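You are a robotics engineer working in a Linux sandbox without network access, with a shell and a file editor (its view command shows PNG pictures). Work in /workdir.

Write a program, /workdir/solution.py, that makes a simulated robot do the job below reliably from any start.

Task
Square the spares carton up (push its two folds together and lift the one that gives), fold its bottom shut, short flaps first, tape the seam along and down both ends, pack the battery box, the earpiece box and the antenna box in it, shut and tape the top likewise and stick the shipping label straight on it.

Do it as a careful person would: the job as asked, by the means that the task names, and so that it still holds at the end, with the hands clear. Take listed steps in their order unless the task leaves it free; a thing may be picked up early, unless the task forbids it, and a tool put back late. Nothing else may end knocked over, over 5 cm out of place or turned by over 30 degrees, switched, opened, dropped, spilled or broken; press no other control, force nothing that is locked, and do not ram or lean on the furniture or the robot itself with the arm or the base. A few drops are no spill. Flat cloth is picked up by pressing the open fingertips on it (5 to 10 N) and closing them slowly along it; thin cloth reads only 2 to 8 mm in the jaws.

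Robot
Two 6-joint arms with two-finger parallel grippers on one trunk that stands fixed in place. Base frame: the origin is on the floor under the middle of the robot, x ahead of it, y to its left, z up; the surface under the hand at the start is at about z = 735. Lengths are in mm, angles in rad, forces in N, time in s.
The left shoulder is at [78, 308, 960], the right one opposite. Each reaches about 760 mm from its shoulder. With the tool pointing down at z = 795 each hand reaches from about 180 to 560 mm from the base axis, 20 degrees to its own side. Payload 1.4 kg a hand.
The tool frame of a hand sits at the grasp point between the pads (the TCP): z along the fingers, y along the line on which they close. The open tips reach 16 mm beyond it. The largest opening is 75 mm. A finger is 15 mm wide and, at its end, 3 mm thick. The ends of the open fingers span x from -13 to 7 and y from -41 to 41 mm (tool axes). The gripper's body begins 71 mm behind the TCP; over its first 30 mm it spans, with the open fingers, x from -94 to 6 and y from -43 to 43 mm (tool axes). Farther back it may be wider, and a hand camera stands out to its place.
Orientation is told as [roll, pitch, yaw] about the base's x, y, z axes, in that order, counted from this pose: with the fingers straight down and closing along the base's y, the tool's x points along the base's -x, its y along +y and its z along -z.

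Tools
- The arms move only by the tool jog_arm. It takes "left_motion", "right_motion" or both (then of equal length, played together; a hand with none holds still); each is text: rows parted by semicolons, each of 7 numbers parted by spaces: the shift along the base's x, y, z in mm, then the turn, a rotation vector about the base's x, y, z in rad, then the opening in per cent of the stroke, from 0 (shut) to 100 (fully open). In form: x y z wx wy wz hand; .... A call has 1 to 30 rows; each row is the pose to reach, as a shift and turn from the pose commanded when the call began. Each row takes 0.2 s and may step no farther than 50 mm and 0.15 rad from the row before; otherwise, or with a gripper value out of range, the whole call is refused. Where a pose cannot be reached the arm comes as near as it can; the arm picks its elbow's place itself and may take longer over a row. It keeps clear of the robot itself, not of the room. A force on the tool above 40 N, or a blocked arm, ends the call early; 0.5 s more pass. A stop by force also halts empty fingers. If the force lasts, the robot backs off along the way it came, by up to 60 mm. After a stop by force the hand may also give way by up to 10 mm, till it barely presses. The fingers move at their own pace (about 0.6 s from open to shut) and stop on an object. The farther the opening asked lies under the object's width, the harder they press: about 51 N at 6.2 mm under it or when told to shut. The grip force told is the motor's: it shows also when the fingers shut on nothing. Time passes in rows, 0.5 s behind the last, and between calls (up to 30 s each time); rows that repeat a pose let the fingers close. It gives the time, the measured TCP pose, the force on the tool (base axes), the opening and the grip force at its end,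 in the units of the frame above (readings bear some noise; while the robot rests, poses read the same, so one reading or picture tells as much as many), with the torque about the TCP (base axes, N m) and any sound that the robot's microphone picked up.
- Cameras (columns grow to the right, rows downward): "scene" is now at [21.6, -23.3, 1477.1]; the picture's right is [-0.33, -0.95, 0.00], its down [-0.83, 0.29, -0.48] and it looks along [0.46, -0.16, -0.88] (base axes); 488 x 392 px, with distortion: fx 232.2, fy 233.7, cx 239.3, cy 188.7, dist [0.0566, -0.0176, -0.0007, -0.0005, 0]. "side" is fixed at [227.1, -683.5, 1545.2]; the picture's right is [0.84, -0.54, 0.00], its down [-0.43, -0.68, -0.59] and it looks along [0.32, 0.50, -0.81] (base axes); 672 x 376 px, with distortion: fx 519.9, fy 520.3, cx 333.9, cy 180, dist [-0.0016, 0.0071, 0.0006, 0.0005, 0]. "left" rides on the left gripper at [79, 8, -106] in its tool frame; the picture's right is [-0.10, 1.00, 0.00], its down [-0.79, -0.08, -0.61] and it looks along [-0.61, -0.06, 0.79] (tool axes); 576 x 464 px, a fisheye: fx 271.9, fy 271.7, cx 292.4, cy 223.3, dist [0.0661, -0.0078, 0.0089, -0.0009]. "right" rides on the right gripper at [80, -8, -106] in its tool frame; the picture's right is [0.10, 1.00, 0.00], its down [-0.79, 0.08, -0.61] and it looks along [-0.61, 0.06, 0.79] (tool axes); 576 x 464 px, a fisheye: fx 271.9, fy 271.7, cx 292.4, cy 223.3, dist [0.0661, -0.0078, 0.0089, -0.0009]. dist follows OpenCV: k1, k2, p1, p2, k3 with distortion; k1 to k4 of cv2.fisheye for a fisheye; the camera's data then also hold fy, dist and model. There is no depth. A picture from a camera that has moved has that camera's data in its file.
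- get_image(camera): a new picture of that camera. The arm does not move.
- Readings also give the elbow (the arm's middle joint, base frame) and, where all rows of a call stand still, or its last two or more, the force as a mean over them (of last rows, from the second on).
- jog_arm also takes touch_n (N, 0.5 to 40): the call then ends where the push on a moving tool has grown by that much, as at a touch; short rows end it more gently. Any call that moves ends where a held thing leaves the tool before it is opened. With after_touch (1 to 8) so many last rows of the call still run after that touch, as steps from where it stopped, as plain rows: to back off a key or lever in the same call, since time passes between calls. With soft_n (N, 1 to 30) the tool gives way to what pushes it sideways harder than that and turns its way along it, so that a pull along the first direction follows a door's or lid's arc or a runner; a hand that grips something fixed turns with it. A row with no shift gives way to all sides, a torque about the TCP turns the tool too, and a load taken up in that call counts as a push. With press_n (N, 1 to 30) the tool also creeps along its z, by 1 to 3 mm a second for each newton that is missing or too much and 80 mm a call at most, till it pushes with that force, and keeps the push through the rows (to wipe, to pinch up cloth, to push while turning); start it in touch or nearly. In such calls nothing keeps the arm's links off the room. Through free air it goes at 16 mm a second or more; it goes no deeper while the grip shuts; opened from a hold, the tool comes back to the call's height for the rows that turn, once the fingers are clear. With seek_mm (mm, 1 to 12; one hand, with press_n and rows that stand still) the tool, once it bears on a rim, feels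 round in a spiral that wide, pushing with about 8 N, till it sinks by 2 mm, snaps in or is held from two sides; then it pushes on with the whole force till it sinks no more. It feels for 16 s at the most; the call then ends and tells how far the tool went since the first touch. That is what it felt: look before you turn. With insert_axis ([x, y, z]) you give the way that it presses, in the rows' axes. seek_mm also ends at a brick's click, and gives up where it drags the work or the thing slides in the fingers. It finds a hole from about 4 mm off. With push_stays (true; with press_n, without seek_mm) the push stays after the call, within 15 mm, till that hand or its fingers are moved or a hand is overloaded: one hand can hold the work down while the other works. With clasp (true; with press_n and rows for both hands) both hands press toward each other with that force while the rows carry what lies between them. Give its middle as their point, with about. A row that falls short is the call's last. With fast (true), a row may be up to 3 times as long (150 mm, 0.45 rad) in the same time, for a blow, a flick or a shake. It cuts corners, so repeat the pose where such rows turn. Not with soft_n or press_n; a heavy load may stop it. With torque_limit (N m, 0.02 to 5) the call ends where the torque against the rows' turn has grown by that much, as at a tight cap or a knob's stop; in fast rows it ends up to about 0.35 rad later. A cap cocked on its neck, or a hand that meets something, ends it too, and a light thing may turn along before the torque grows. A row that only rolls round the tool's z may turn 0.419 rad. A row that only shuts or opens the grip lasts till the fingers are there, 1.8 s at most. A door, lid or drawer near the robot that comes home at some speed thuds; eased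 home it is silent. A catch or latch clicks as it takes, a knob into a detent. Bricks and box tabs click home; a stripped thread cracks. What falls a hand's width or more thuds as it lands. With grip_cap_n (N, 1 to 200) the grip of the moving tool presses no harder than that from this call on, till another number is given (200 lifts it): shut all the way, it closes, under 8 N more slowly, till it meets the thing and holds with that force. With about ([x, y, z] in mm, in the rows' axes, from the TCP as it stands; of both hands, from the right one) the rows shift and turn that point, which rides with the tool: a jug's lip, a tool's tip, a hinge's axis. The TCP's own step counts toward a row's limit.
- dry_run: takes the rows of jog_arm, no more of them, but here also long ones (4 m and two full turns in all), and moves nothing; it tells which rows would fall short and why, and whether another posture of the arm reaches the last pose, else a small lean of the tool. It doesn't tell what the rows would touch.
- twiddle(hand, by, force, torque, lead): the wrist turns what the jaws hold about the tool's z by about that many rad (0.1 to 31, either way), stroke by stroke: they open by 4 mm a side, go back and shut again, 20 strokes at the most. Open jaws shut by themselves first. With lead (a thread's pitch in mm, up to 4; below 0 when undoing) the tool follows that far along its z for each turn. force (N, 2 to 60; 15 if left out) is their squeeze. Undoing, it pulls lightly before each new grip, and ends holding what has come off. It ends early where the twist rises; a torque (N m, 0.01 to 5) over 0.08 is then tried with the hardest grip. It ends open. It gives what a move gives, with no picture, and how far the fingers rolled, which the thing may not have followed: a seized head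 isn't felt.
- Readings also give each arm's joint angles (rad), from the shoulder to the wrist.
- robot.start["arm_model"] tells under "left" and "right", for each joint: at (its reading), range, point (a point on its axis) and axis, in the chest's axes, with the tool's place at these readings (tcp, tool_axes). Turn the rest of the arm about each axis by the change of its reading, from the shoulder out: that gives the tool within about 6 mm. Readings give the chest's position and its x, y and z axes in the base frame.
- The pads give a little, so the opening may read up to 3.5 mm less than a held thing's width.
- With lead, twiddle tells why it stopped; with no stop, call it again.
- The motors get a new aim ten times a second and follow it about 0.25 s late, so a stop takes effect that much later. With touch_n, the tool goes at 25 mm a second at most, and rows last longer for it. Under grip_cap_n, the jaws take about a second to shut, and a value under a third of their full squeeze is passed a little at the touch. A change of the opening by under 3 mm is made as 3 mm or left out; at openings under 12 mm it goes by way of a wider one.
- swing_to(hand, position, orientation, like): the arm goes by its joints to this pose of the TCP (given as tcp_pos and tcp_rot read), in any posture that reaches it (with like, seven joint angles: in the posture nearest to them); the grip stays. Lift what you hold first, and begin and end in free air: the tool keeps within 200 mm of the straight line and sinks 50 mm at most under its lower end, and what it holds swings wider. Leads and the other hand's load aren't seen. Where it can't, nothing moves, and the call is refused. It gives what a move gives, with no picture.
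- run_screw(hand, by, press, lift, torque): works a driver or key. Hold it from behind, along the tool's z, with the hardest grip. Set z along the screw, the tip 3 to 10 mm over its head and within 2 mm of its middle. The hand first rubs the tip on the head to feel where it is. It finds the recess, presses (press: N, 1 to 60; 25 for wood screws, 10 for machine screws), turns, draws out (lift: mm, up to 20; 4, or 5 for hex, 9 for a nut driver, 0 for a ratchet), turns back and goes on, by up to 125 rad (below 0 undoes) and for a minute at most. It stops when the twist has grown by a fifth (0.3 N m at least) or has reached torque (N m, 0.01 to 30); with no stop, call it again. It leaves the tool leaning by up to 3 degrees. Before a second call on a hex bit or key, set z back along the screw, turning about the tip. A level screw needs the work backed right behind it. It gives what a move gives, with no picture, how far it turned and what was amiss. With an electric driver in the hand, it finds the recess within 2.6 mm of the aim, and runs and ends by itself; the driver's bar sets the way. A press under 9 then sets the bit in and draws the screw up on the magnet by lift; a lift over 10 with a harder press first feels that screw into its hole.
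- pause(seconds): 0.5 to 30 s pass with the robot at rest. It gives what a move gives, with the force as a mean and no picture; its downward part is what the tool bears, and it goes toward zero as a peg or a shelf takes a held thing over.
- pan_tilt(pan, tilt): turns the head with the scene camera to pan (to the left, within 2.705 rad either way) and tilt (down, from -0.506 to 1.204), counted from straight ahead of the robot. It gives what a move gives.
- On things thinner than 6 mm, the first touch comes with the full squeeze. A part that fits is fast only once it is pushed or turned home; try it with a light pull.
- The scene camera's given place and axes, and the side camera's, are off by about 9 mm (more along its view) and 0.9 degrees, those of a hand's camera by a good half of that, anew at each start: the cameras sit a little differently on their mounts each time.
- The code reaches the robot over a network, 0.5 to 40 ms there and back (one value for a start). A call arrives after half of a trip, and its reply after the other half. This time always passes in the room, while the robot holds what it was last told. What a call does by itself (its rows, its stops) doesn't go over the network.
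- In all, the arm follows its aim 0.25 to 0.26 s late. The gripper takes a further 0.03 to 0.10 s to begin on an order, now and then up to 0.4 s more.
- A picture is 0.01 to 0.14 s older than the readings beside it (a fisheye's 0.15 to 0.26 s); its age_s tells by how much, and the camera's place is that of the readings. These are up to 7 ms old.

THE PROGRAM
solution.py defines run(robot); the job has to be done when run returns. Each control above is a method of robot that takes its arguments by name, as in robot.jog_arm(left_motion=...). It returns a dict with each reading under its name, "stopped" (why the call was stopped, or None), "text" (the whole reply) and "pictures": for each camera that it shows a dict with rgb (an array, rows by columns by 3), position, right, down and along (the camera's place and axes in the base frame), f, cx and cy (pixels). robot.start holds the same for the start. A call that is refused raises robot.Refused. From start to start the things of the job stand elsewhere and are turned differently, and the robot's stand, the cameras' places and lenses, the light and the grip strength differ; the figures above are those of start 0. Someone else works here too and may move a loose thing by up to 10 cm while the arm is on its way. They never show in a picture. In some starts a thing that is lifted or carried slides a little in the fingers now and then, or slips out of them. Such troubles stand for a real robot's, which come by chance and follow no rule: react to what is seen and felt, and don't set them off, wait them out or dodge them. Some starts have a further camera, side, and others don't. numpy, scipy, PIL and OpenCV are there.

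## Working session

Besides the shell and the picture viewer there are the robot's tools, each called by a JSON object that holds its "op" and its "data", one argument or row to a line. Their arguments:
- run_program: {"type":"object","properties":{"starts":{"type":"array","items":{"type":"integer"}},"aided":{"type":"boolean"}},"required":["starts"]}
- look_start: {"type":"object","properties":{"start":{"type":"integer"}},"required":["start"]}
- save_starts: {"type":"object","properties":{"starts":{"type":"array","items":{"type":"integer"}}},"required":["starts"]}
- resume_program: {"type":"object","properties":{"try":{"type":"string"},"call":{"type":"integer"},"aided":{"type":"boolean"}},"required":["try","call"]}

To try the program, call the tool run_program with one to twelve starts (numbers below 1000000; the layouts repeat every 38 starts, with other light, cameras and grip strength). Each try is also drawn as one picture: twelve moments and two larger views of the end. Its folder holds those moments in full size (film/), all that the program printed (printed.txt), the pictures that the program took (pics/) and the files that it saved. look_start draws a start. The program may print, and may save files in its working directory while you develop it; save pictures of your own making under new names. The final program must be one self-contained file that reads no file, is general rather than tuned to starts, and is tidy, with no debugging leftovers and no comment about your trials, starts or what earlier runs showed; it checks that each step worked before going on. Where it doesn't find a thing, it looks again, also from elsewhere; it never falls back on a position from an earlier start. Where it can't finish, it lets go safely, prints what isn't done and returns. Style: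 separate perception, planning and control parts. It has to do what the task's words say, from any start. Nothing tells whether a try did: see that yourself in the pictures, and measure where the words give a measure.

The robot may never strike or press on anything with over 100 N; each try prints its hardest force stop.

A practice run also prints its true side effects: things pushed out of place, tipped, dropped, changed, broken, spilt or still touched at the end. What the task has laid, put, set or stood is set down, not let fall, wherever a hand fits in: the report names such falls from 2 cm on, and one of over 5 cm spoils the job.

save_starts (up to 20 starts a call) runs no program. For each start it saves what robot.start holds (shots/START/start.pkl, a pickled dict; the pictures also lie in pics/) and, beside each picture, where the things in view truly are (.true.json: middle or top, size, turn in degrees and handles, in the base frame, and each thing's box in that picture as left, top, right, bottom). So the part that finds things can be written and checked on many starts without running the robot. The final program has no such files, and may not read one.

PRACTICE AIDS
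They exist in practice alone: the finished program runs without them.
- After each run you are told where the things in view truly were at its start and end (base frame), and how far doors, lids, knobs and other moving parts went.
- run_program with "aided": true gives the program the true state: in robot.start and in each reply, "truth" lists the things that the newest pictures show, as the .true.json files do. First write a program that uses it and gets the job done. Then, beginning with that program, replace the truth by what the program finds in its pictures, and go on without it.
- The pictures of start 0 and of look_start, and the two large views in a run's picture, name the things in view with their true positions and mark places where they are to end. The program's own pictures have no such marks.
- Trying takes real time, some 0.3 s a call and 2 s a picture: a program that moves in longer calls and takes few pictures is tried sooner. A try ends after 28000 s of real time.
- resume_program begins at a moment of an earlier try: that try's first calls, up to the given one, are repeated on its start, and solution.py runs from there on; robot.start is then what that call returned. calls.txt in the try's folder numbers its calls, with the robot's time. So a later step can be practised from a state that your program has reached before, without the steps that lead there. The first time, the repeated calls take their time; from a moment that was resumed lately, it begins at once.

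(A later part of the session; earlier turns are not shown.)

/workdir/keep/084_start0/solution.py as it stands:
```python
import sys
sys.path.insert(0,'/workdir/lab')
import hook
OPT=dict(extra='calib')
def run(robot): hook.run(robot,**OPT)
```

View /workdir/runs/093_start1/film.png

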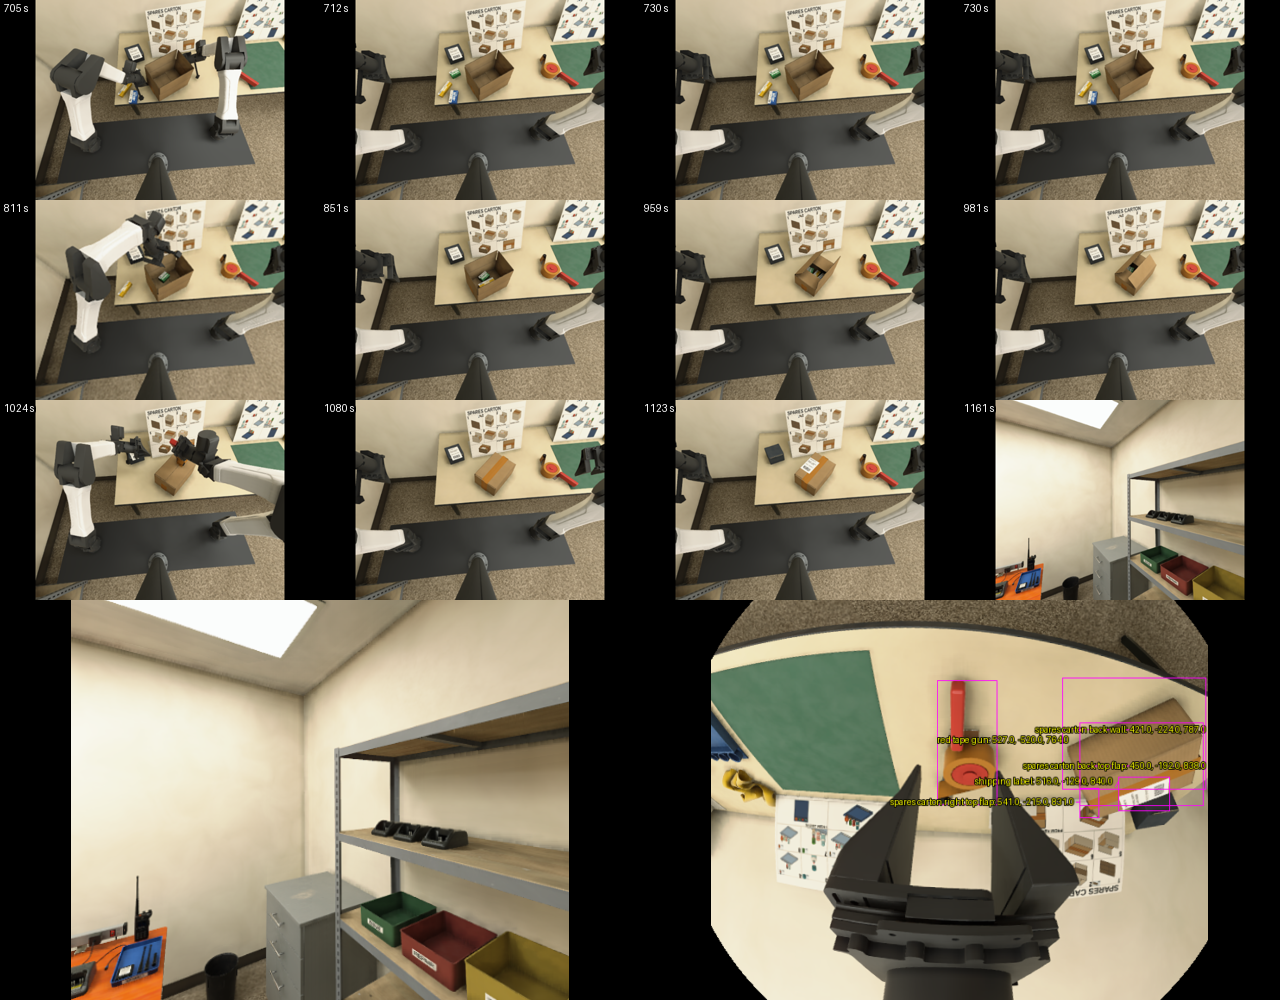

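```bash
cd /workdir; sed -n 252,345p src/job.py; cat src/control.py src/eyes.py
```

```text
                    right=raising_aim(tube, angle, 2 + 0.4 * lag, lag, lean, -force * tube.a))
            self.check_folds(tube, angle)

    def check_folds(self, tube, angle):
        left, right = (tube.local(self.arms.point(hand))[0] for hand in HANDS)
        if right - left < 2 * Tube.HALF_FLOOR + Tube.WALL * cos(angle) - 45:
            raise Failed('a fingertip slipped off its fold')

    def overfold(self, tube):
        """Holds the wall far beyond square for a while, so that it springs back to square."""
        arms = self.arms
        arms.go(turn=0.07, left=backing_aim(tube, 3, 3, 1.5, 2 * tube.a - 3 * EZ))
        arms.go(step=10, right=[overfolding_aim(tube, angle, 2) for angle in (100, 110, 118)] + [overfolding_aim(tube, 120, 1, 3)])
        arms.pause(20)
        p = arms.aims['left'].p
        arms.go(step=15, left=[Aim(push=ZERO), Aim(p - 40 * tube.a + 30 * EZ), Aim(p - 120 * tube.a + 200 * EZ)])
        arms.go(step=10, right=overfolding_aim(tube, 137, 1, 3))
        arms.pause(25)
        arms.go(step=10, right=[overfolding_aim(tube, angle) for angle in range(130, 60, -10)])
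        arms.go(right=Aim(arms.aims['right'].p + 30 * tube.a + 50 * EZ))

    def stand_up(self):
        """Pinches the upper bottom flap, and stands the carton on its top flaps."""
        arms, spot = self.arms, self.layout.standing
        if isinstance(self.carton, Tube):
            self.see_lying()
        else:
            self.see_carton((self.carton, {}), (self.layout.flat.toward(spot, 0.5), {'angle': (80, 90, 100)}), turn=30)
        if isinstance(self.carton, Carton):
            return True
        tube, obstacles = self.carton, self.around('left', 'carton')
        spot = choose(around(spot, (-20, 0, 20), range(-60, 31, 30), (-15, 0, 10)), lambda carton: (
            room([carton], arms.obstacles('carton', 'table')) / 20, tipping_way(tube, carton, obstacles).score + 0.3))
        way = tipping_way(tube, spot, obstacles)
        if way.score <= 0:
            return self.drag({'right': tube_nudging_way(tube, self.around('right', 'carton'))}, 'carton', 0)
        arms.travel('left', way.aim(0, 70))
        arms.go(step=15, left=[way.aim(1)] + [Aim(grip=25)] * 3)
        self.things['carton'] = spot
        arms.go(left=[Aim(*between((way.p[1], way.R[1]), (way.p[2], way.R[2]), share), grip)
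                      for share, grip in ((0.25, 18), (0.5, 12), (0.75, 6), (1, 0), (1, 0), (1, 0))])
        self.check_pinch()
        arms.go(step=12, turn=0.05, left=[way.aim(i, push=row[4] * EZ) for i, row in enumerate(TIPPING[1:], 3)])
        arms.go(step=15, left=[Aim(grip=grip, push=ZERO) for grip in (8, 16, 24, 32, 40)] + [way.aim(-1)])

    # Folding flaps ----------------------------------------------------------------------------------------------------

    def fold_shut(self, folding_spot):
        carton = self.see_standing()
        taping_spot = self.layout.taping[carton.rim]
        standing = [side for side in SHORT_FLAPS if getattr(carton, side) < 76 or side in self.springy]
        if standing and carton.back < 30:
            way = short_folding_way(carton, standing[0], self.around('right', 'carton'))
            if way.score < 0.2 and not carton.near(folding_spot, 15, 4):
                self.tow(folding_spot)
            else:
                self.fold_short_flap(standing[0], workable(way, 'fold a short flap'))
        elif carton.back < 30 and not carton.near(taping_spot, 20, 5):
            self.tow(taping_spot)
        elif min(carton.back, carton.front) < 30:
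            self.fold_long_flap('back' if carton.back < 30 else 'front')
        else:
            return True

    def fold_short_flap(self, side, way):
        """Bears the flap down far beyond flat, so that it springs back to flat."""
        arms, angle = self.arms, getattr(self.carton, side)
        first = min(1 + np.abs(SHORT_FOLD[1:] - angle).argmin(), ON_TIPS)
        hover = Aim(way.p[first] + 28 * EZ, way.R[first], 0)
        arms.loads['right'] = FINGERTIPS
        arms.travel('right', hover)
        self.unfolded.add(side)
        if first < ON_TIPS:
            arms.go(step=8, right=[way.aim(i, push=-7 * EZ) for i in range(first, ON_TIPS)])
            tip = way.tip(ON_TIPS) * vec(1, 1, 0) + arms.point('right') * EZ
            if tip[2] > way.tip(ON_TIPS - 1)[2] + 15:
                raise Failed(f'the {side} flap does not give')
            arms.go(rise=3, right=[tip_aim(tip, way.R[i], push=-2.5 * EZ) for i in (ON_TIPS - 1, ON_TIPS)])
        for i in (ON_TIPS + 1, ON_TIPS + 2):
            for force in range(3, 17, 3):
                arms.go(step=8, right=way.aim(i, push=-force * EZ))
                if arms.point('right')[2] < way.tip(i)[2] + 5:
                    break
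            else:
                raise Failed(f'the {side} flap is stuck')
        down = np.interp(SHORT_FOLD, (110, 160), (3, 5 if angle < 60 else 7.5))
        arms.go(step=8, turn=0.06, right=[way.aim(i, push=-down[i] * EZ) for i in range(ON_TIPS + 3, len(down))])
        arms.pause(10)
        self.springy.discard(side)
        arms.go(right=[way.aim(i, push=ZERO) for i in range(len(SHORT_FOLD) - 2, ON_TIPS - 1, -1)]
                + [Aim(way.p[ON_TIPS - 1] + 50 * EZ, way.R[ON_TIPS - 1])])
        self.things['carton'] = replace(self.carton, **{side: 85})

    def fold_long_flap(self, side):
from planning import *

# ======================================================================================================================
# Control
# ======================================================================================================================

STIFFNESS = 1000 * vec(80, 80, 80, 10, 10, 10)          # of the joints, in N mm for one rad
RESTS = {'left': (vec(330, 380, 1000), vec(200, 560, 1000)), 'right': (vec(300, -540, 1000), vec(130, -640, 1000))}


class Load:
    """In tool axes: the point that a hand pushes with, and the balance point, weight and balls of what it holds."""

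    def __init__(self, point=ZERO, balance=ZERO, weight=0.0, balls=None):
        self.point, self.balance, self.weight, self.balls = point, balance, weight, balls

    def wrench(self, R, push):
        lift = self.weight * EZ
        return np.r_[push + lift, np.cross(R @ self.point, push) + np.cross(R @ self.balance, lift)]


class Arms:
    """Moves the arms. Their joints are springs, so a hand exerts a force by being sent beyond where it is to be."""

    def __init__(self, robot):
        self.robot, self.state = robot, robot.start
        self.things, self.sounds, self.unsure = {}, '', set(HANDS)
        self.sent, self.aims, self.loads = {}, {}, dict.fromkeys(HANDS, Load())
        for hand in HANDS:
            self.accept(hand, min(100.0, self.width(hand) / STROKE))

    def accept(self, hand, grip):
        """Takes the place where a hand is for the place where it was sent."""
        self.sent[hand], self.aims[hand] = self.reading(hand), Aim(*self.pose(hand), grip, ZERO)

    def reading(self, hand):
        turn = Rotation.from_euler('xyz', self.state[hand + '_tcp_rot']).as_matrix()
        return vec(*self.state[hand + '_tcp_pos']), turn @ DOWN

    def pose(self, hand):
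        return tool_pose(hand, self.joints(hand))

    def point(self, hand, in_tool=TIP * EZ):
        p, R = self.pose(hand)
        return p + R @ in_tool

    def joints(self, hand):
        return true_joints(hand, *self.reading(hand))

    def width(self, hand):
        return self.state[hand + '_width']

    def force(self, hand):
        """What the hand exerts, by how far its joints are bent."""
        joints, R, load = self.joints(hand), self.pose(hand)[1], self.loads[hand]
        levers = jacobian(hand, joints).T
        torques = STIFFNESS * (true_joints(hand, *self.sent[hand]) - joints) - levers @ load.wrench(R, ZERO)
        levers = levers[:, :3] + np.cross(levers[:, 3:], R @ load.point)
        trust = vec(1, 1, 1, 6, 6, 6)
        return np.linalg.lstsq(levers * trust[:, None], torques * trust, rcond=None)[0]

    def tool(self, hand, grip=None):
        return tool_balls(self.width(hand) / STROKE if grip is None else grip, self.loads[hand].balls)

    def balls(self, hands, extra):
        covers = [arm_balls(hand, self.joints(hand), self.tool(hand)) for hand in hands]
        middles, radii = (np.concatenate(part) for part in zip(*covers))
        return Balls(middles, radii + extra * np.where(radii > 30, 1.5, 1))

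    def obstacles(self, *without):
        return [block for name, thing in self.things.items() if name not in without for block in thing.blocks()]

    def command(self, hand, aim):
        """The pose to send for an aim."""
        joints, margin = solve(hand, aim.p, aim.R)
        if margin < -0.12:
            raise Failed(f'the {hand} hand cannot reach {aim.p.round()}')
        joints = joints + jacobian(hand, joints).T @ self.loads[hand].wrench(aim.R, aim.push) / STIFFNESS
        motors = np.clip(joints - FLAWS[hand].angles, LOWEST + vec(0, 0, 0.25, 0, 0, 0) + 0.01, HIGHEST - 0.01)
        p, R = tool_pose(hand, motors)
        return p - FLAWS[hand].shift, R

    def call(self, control, **arguments):
        try:
            self.state = getattr(self.robot, control)(**arguments)
        except self.robot.Refused as refusal:
            raise Failed(f'{control} was refused: {refusal}') from refusal
        self.sounds += f" {self.state.get('heard', '')}"

    def pause(self, seconds):
        self.call('pause', seconds=seconds)

    def play(self, aims, **options):
        """Plays lists of aims of equal length, one list for a hand."""
        rows, last = [], self.sent
        for now in zip(*aims.values()):
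            goals = {hand: self.command(hand, aim) for hand, aim in zip(aims, now)}
            parts = 1 + int(max(max(norm(p - last[hand][0]) / 48, norm(rotvec(R @ last[hand][1].T)) / 0.145)
                                for hand, (p, R) in goals.items()))
            rows += [{hand: (between(last[hand], goals[hand], part / parts), aim) for hand, aim in zip(aims, now)}
                     for part in range(1, parts + 1)]
            last = goals
        while rows:
            rows = rows[self.send(rows[:30], options):]

    def send(self, rows, options):
        """Plays rows and tells how many are done with. A hold that is lost on the way is for the caller to check."""
        def text(hand, pose, aim):
            p, R = self.sent[hand]
            return ' '.join(f'{number:.4f}' for number in (*pose[0] - p, *rotvec(pose[1] @ R.T), aim.grip))

        motions = {hand + '_motion': '; '.join(text(hand, *row[hand]) for row in rows) for hand in rows[0]}
        self.call('jog_arm', **motions, **options)
        trouble = self.state['stopped'] or next((key for key in self.state if 'out of reach' in key), None)
        if not trouble:
            for hand, (pose, aim) in rows[-1].items():
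                self.sent[hand], self.aims[hand] = pose, aim
            return len(rows)
        number = re.search(r'row (\d+)', trouble)
        done = int(number[1]) if number else 1
        for hand, (_, aim) in rows[done - 1].items():
            self.accept(hand, aim.grip)
            self.unsure.add(hand)
        if 'left the tool' not in trouble:
            raise Failed(f'a move ended early: {trouble}')
        return max(done - 1, 1)

    def go(self, step=25.0, turn=0.1, rise=4.0, cap=None, **hands):
        """Straight moves through aims, for one hand or both in step. step, turn, rise: mm, rad and N for a row."""
        ways = {hand: [way] if isinstance(way, Aim) else list(way) for hand, way in hands.items()}
        rows = {hand: [self.aims[hand]] for hand in ways}
        for i in range(max(map(len, ways.values()))):
            legs = {hand: (rows[hand][-1], way[min(i, len(way) - 1)].after(rows[hand][-1])) for hand, way in ways.items()}
            count = 1 + int(0.999 * max(max(norm(b.p - a.p) / step, norm(rotvec(b.R @ a.R.T)) / turn,
                                            norm(b.push - a.push) / rise) for a, b in legs.values()))
            for hand, (a, b) in legs.items():
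                rows[hand] += [Aim(*between((a.p, a.R), (b.p, b.R), share), b.grip, a.push + (b.push - a.push) * share)
                               for share in np.arange(1, count + 1) / count]
        self.play({hand: aims[1:] for hand, aims in rows.items()}, **({'grip_cap_n': cap} if cap else {}))

    def jaws(self, hand, *grips, cap=None):
        self.go(cap=cap, **{hand: [Aim(grip=grip) for grip in grips]})

    def travel(self, hand, goal, step=45.0, turn=0.14):
        """Takes a hand through free air to an aim, round what stands in the way."""
        last = self.aims[hand]
        goal = replace(goal.after(last), push=ZERO)
        self.command(hand, goal)
        way = route(hand, solve(hand, last.p, last.R)[0], solve(hand, goal.p, goal.R)[0],
                    self.tool(hand, max(last.grip, goal.grip)), self.obstacles() + [self.balls([OTHER[hand]], 15)])
        if way is None:
            raise Failed(f'the {hand} arm has no free way to {goal.p.round()}')
        fine = np.vstack([np.linspace(a, b, 60) for a, b in zip(way, way[1:])])
        p, R = tool_pose(hand, fine)
        lengths = np.maximum(norm(np.diff(p, axis=0)) / step, norm(np.diff(R.reshape(-1, 9), axis=0)) / 1.414 / turn)
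        passed = np.r_[0, np.cumsum(lengths)]
        marks = np.linspace(0, passed[-1], int(passed[-1]) + 2)[1:]
        joints = np.column_stack([np.interp(marks, passed, angles) for angles in fine.T])
        self.play({hand: [Aim(*tool_pose(hand, row), goal.grip, ZERO) for row in joints]})

    def rest(self, hands=HANDS, wide=False):
        """Takes the hands out of the head camera's view, the one with more room first."""
        def room_of(hand):
            return clearance(hand, self.joints(hand), self.tool(hand), self.obstacles())

        for hand in sorted(hands, key=room_of, reverse=True):
            goal = Aim(RESTS[hand][wide], attitude(20, 0))
            if norm(self.aims[hand].p - goal.p) > 1:
                self.travel(hand, goal)
            if hand in self.unsure:
                p, R = self.command(hand, self.aims[hand])
                self.call('swing_to', hand=hand, position=p.tolist(), like=list(self.state[hand + '_joint angles']),
                          orientation=Rotation.from_matrix(R @ DOWN).as_euler('xyz').tolist())
                self.sent[hand] = p, R
                self.unsure.remove(hand)

    def let_go(self, hand):
        """Ends a hand's push, opens it unless it is shut, and draws it back and up as far as it can reach."""
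        self.loads[hand] = Load()
        if min(norm(self.aims[hand].p - rest) for rest in RESTS[hand]) < 10:
            return
        grip = np.clip(self.width(hand) / STROKE + 15, 60, 100) if self.width(hand) > 1 else 0
        self.go(**{hand: [Aim(push=ZERO), *[Aim(grip=grip)] * 3]})
        for choices in (((45, 10), (30, 0)), ((15, 60), (15, 30))):
            aim = self.aims[hand]
            goals = [aim.p - back * aim.R[:, 2] + up * EZ for back, up in choices]
            goals = [p for p in goals if ease(hand, p[None, None], aim.R[None, None], self.tool(hand), [])[0] > 0]
            if goals:
                self.go(step=15, **{hand: Aim(goals[0])})
from perception import *
from control import *

# ======================================================================================================================
# Looking
# ======================================================================================================================

GAZES = ((-0.08, 1.15), (-0.4, 1.05), (0.25, 1.1))      # the head's pan and tilt, in rad


class Eyes:
    """Takes pictures and looks for things in them, from other poses if need be."""

    def __init__(self, robot, arms):
        self.robot, self.arms, self.gaze = robot, arms, None
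        self.mounts, self.doubted = {}, {}

    def picture(self, gaze=GAZES[0]):
        if gaze != self.gaze:
            self.arms.call('pan_tilt', pan=gaze[0], tilt=gaze[1])
            self.gaze = gaze
        data = self.robot.get_image(camera='scene')['pictures']['scene']
        return Picture(data, self.arms.balls(HANDS, 13), self.mounts.get('scene'))

    def hand_picture(self, hand):
        p, R = self.arms.pose(hand)
        data = carried(self.robot.get_image(camera=hand)['pictures'][hand], self.arms.reading(hand), (p, R))
        fingers = self.arms.tool(hand)[len(HAND_BALLS):]
        return Picture(data, Balls(p + fingers[:, :3] @ R.T, fingers[:, 3]), self.mounts.get(hand))

    def search(self, finder, hands=HANDS):
        """What the finder makes of a picture, with these hands out of the way; None if no view shows it."""
        for wide in (False, True)[:1 + bool(hands)]:
            self.arms.rest(hands, wide)
            for gaze in GAZES:
                found = finder(self.picture(gaze))
                if found is not None:
                    return found
        return None

    def find(self, name, finder, hands=HANDS):
        """Searches for a thing, and notes it for the arms to keep clear of."""
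        thing = self.search(finder, hands)
        if thing is None:
            raise Failed(f'the {name} was not found')
        self.arms.things[name] = thing
        return thing

    def calibrate_head(self):
        self.arms.rest()
        mounts = [mount for mount in (find_mount(self.picture(gaze)) for gaze in GAZES[::-1]) if mount]
        if mounts:
            shifts, turns = zip(*mounts)
            self.mounts['scene'] = np.mean(shifts, 0), Rotation.from_matrix(turns).mean().as_matrix()

    def calibrate_arm(self, hand, see_flat):
        """Measures how an arm differs from its readings, by views of the flat carton from its hand."""
        arms, flat, views = self.arms, see_flat(), []
        for aim in viewing_aims(hand, flat, arms.obstacles() + [arms.balls([OTHER[hand]], 15)]):
            with suppress(Failed):
                arms.travel(hand, aim)
                views.append((self.hand_picture(hand), arms.reading(hand)))
        if not see_flat().near(flat, 5, 1.5):
            raise Failed('the carton was moved')
        found = fit_arm(hand, views, flat) if views else None
        if found is None:
            raise Failed(f'the {hand} arm could not be measured')
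        FLAWS[hand], self.mounts[hand] = found
        arms.aims[hand] = Aim(*arms.pose(hand)).after(arms.aims[hand])

    def confirm(self, name, hand=None):
        """With a hand about to take it: makes sure that nobody has moved a thing, unless a new look has shown that."""
        thing, doubted = self.arms.things[name], self.doubted.pop(name, None)
        if doubted and doubted.near(thing, 15, 10):
            return
        if has_moved(self.hand_picture(hand) if hand else self.picture(), thing, self.arms.things['table']):
            self.doubted[name] = thing
            raise Failed(f'the {name} is not where it was')
```

```bash
cd /workdir; cat solution.py; cat lab/hook.py lab/extras.py; cat lab/sum.sh lab/lg.sh; ls lab
```

```text
import sys
sys.path.insert(0,'/workdir/lab')
import hook
OPT=dict(resume=('091_start1',442),upto=11,turns=26)
def run(robot): hook.run(robot,**OPT)
import pickle,os,sys,time,traceback,glob,io,numpy as np
import sol as S
from tru import *
np.set_printoptions(precision=1,suppress=True,linewidth=200)
_f=None
def log(*a):
    global _f
    if _f is None: _f=open('log.txt','a')
    print(*a,file=_f,flush=True)
KNOWN=('stops so far','stopped','text','t','truth','pictures','chest position','chest axes','head pan, tilt')
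def caller():
    f=sys._getframe(2); names=[]
    while f:
        if type(f.f_locals.get('self')).__name__ in('Job','Taping') and f.f_code.co_name not in('repeat','<lambda>'): names.append(f.f_code.co_name)
        f=f.f_back
    return '<'.join(names[:2])
class Spy:
    def __init__(s,robot):
        s._r=robot; s.start=robot.start; s.Refused=robot.Refused; s.n=0; s.T={}; s.all={}; s.hist=open('hist.pkl','ab'); s.said=''; s.job=None; s.t=0; s.heard=''
        s._t(robot.start)
    def _t(s,r):
        if r.get('truth'): s.T={t['name']:t for t in r['truth']}; s.all.update(s.T)
    def __getattr__(s,name):
        f=getattr(s._r,name)
        def g(**kw):
            s.n+=1; who=caller()
            try: r=f(**kw)
            except s.Refused as e:
                log('#%d %s REFUSED %s'%(s.n,name,e)); raise
            s._t(r); s.t=r.get('t',s.t)
            pickle.dump((s.n,name,kw,{k:v for k,v in r.items() if k not in('pictures','text')},who),s.hist); s.hist.flush()
            if name=='get_image': log('#%d'%s.n,who,'pic',kw['camera']); return r
            if name=='pan_tilt': return r
            hs=[h for h in S.HANDS if h+'_motion' in kw or kw.get('hand')==h]
            ex={k:v for k,v in r.items() if k not in KNOWN and not any(k==h+x for h in S.HANDS for x in('_tcp_pos','_tcp_rot','_wrist_force','_torque','_width','_grip_force','_joint angles','_elbow','_mean force'," joints allow a turn about the tool's z of"))}
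            now=show(true_carton(S,s.T)) if s.T else ''
            log('#%d t%.0f'%(s.n,s.t),who,name if name!='jog_arm' else '',*['%s%s F%s w%.1f'%(h[0].upper(),np.array(r[h+'_tcp_pos']).round().astype(int),np.array(r[h+'_wrist_force']).round().astype(int),r[h+'_width']) for h in hs],'STOP '+str(r['stopped']) if r.get('stopped') else '',ex or '','| '+now if now!=s.said else '')
            s.said=now
            return r
        return g
class P(pickle.Pickler):
    def persistent_id(s,o): return 'robot' if isinstance(o,Spy) else None
def records(run,robot=None):
    class U(pickle.Unpickler):
        def persistent_load(s,k): return robot
    f=open('/workdir/runs/'+run+'/keep.pkl','rb')
    while True:
        try: yield U(f).load()
        except EOFError: return
S.Job0=S.Job
class Stop(BaseException): pass
def run(robot,resume=None,upto=99,extra=None,fallback=True,fine=None,turns=999):
    spy=Spy(robot); first=0; t0=time.time()
    if resume:
        n,first,job=[k for k in records(resume[0],spy) if k[0]==resume[1]][-1]; spy.n=n
        S.FLAWS.update(getattr(job,'flaws',{}))
        for k,v in dict(springy=set(),heard_tape=False).items(): vars(job).setdefault(k,v)
        if 'left_tcp_pos' in robot.start: job.arms.state=robot.start
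    else: job=S.Job(spy)
    spy.job=job; eyes=open('eye.pkl','ab')
    said=[]
    def say(*a):
        log('!!',*a); said.append(a[0][:40])
        if len(said)<4: print('#%d'%spy.n,' '.join(a)[:90])
        if said[-3:]==[said[-1]]*3: raise Stop
    S.print=say
    find,picture,hand_picture=S.Eyes.find,S.Eyes.picture,S.Eyes.hand_picture
    def find2(s,name,*a,**k):
        try: t=find(s,name,*a,**k)
        except S.Failed:
            t=true_thing(S,spy.all,name)
            if not fallback or t is None or isinstance(t,str): raise
            if isinstance(t,S.Carton): t=S.replace(t,skew=0,**{f:getattr(s.arms.things[name],f,0) for f in S.SIDES if getattr(t,f)==-99})
            s.arms.things[name]=t; log('!! FALLBACK',name)
        log('   SEE',name,show(t),'| true',show(true_thing(S,spy.T,name))); return t
    def keep(f,cam):
        def g(s,*a,**k):
            p=f(s,*a,**k); pickle.dump(dict(n=spy.n,cam=cam or a[0],who=caller(),arms=p.arms,mount=s.mounts.get(cam or a[0]),flaws=dict(S.FLAWS),data={k:v for k,v in p.data.items() if k!='rgb'},things=dict(s.arms.things),truth=spy.T,
               state={k:v for k,v in s.arms.state.items() if k not in('pictures','text','truth')},grasp=job.grasp),eyes); eyes.flush(); return p
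        return g
    S.Eyes.find,S.Eyes.picture,S.Eyes.hand_picture=find2,keep(picture,'scene'),keep(hand_picture,None)
    import extras; extras.patch(S,spy,job,log)
    if fine: extras.fine(S,spy,log,*fine)
    count=[0]
    if extra: return getattr(extras,extra)(S,spy,job,log)
    plan=job.plan; keepf=open('keep.pkl','ab')
    def wrap(i,what,step):
        def g():
            count[0]+=1
            if i>upto or count[0]>turns: raise Stop
            job.flaws=dict(S.FLAWS); P(keepf).dump((spy.n,i,job)); keepf.flush()
            log('== %d %s @%d t%.0f cpu%.0f real%.0f'%(i,what,spy.n,spy.t,time.process_time(),time.time()-t0)); return step()
        return g
    steps=[(what,wrap(i,what,step),turns) for i,(what,step,turns) in enumerate(plan())][first:]
    S.Job.plan=lambda s:steps
    class J:
        def __new__(c,r): return job
    S.Job=J
    job.__class__=S.Job0; S.Job0.__qualname__='Job0'
    try: S.run(spy)
    except Stop: pass
    except Exception: log(traceback.format_exc()); print(traceback.format_exc()[-700:])
    if robot.__class__.__name__!='Fake': robot.pan_tilt(pan=2.6,tilt=0)
    log('== END @%d t%.0f cpu%.0f real%.0f'%(spy.n,spy.t,time.process_time(),time.time()-t0))
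from tru import *
PICS=False
def patch(S,spy,job,log):
    fr=S.find_roller
    def find_roller(picture,expected,axes):
        seen=fr(picture,expected,axes); K=true_carton(S,spy.T)
        if isinstance(K,S.Carton): log('   ROLLER read',K.local(expected),'seen',None if seen is None else K.local(seen),'true',*(gun_pose(S,spy.T,K) or []))
        return seen
    S.find_roller=find_roller
    ts=S.taped_share
    def ts2(*a):
        r=ts(*a); log('   TAPED',a[2],r); return r
    S.taped_share=ts2
    ins=S.is_inside
    def ins2(P,K,name):
        r=ins(P,K,name); t=spy.T.get(name); l=t and K.local(np.array(t['centre'])); true=bool(t and (abs(l[:2])<[115,85]).all())
        log('   INSIDE' if r==true else '!! INSIDE WRONG',name,r,l,t and (round(S.wrapped(t['yaw']-K.yaw,180)),t['tilt'])); return true if spy.T else r
    S.is_inside=ins2
    fit=S.fit_arm
    def fit2(h,views,flat):
        r=fit(h,views,flat)
        if r: log('   FLAW',h,len(views),np.degrees(r[0].angles),r[0].shift,r[1][0])
        return r
    S.fit_arm=fit2
    move=S.Taping.move
    def move2(s,*a,**k):
        r=move(s,*a,**k)
        if PICS: job.eyes.picture()
        K=true_carton(S,spy.T); g=gun_pose(S,spy.T,K if isinstance(K,S.Carton) else s.carton)
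        log('      aim',np.array(a[-1]),'read',s.roller().round(),'F',(s.arms.force('right')@s.carton.R).round(),'true',*([x.round() for x in g] if g else []),r); return r
    S.Taping.move=move2
def fine(S,spy,log,who,cam=None):
    """split the go calls of a Job method into one call an aim"""
    import sys
    go=S.Arms.go
    def go2(s,step=25.0,turn=0.1,rise=4.0,cap=None,**hands):
        if sys._getframe(1).f_code.co_name not in who: return go(s,step,turn,rise,cap,**hands)
        ways={h:[w] if isinstance(w,S.Aim) else list(w) for h,w in hands.items()}
        for i in range(max(map(len,ways.values()))):
            go(s,step,turn,rise,cap,**{h:w[min(i,len(w)-1)] for h,w in ways.items()})
            if cam: spy.job.eyes.picture() if cam=='scene' else spy.job.eyes.hand_picture(cam)
    S.Arms.go=go2
def calib(S,spy,job,log):
    """survey, then touches on the flat carton"""
    job.survey(); A=job.arms; flat=job.carton
    for h in S.HANDS:
        out=[]; sg=S.TOWARD_MIDDLE[h]
        for tilt,hd,roll in((0,0,0),(20,0,90*sg),(35,-85*sg,0),(40,0,0),(55,-30*sg,0),(55,-50*sg,80*sg),(30,-40*sg,-90*sg)):
            R=S.attitude(tilt,hd,roll)
            for l in (0,60,120,-60):
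                tip=flat.at(85-sg*(130-l),-30*(l!=0),10)
                if S.way_through(h,[S.tip_aim(tip+35*S.EZ,R),S.tip_aim(tip,R)],S.SHUT_HAND,S.lowered(job.around(h,'carton'),8)).score>0.1: break
            else: continue
            try:
                A.loads[h]=S.FINGERTIPS; A.travel(h,S.tip_aim(tip+35*S.EZ,R,0)); A.go(step=10,**{h:[S.tip_aim(tip,R),S.Aim(push=-5*S.EZ),S.Aim()]})
                p,R0=A.reading(h); out.append('t%d %.0f(%.0f)'%(tilt,A.point(h)[2]-735,(p+16*R0[:,2])[2]-735))
                A.go(**{h:S.tip_aim(tip+35*S.EZ,R,0,S.ZERO)})
            except S.Failed as e: log(e)
        print(h[0],*out); A.rest([h])
def ends(S,spy,job,log):
    K=job.see_carton((job.carton.shut(),{}))
    for h,sg in(('right',1),('left',-1)):
        w=S.looking_way(h,K.at(sg*124,0,-25),sg*K.a,job.around(h)); log(w.score)
        job.arms.travel(h,w.aim(0,100)); job.eyes.hand_picture(h); job.arms.rest([h])
#!/bin/bash
# sum.sh RUN : steps and troubles of each start
for d in /workdir/runs/$(printf %03d $((10#$1)))_start*; do echo -n "${d##*start}: "; awk '/^== END/{printf "END %s %s %s",$3,$4,$6; next} /^==/{for(i=1;i<=NF;i++) if($i~/^@/) c=$i; if($2!=l) printf "| %s%s ",$2,c; else printf "%s ",c; l=$2} /^!!/{s=$0; sub(/^!! (Trouble: )?/,"",s); printf "[%s] ",substr(s,1,70)} /Error/{printf "[%s] ",$0}' $d/log.txt; echo; done
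#!/bin/bash
# lg.sh RUN[/START] [from] [to] : log without pictures
r=${1%%/*}; s='*'; [[ $1 == */* ]] && s=${1##*/}
awk -v a=${2:-0} -v b=${3:-99999} '/^#[0-9]/{n=substr($1,2)+0} n>=a&&n<=b' /workdir/runs/$(printf %03d $((10#$r)))_start$s/log.txt | grep -v " pic \|see_boxes  \|^#[0-9]* t[0-9]* see_[a-z<_]*  [LR]" | sed 's/  */ /g; s/\[ /[/g; s/ w0.0//g; s/<[a-z_]* / /' | cut -c1-${W:-150}
__pycache__
build.py
crop.py
ed.py
extras.py
fake.py
hook.py
lay.py
lays.py
laytest.py
lg.sh
mont.py
sol.py
sum.sh
tips.py
tp.sh
tru.py
vv.py
```

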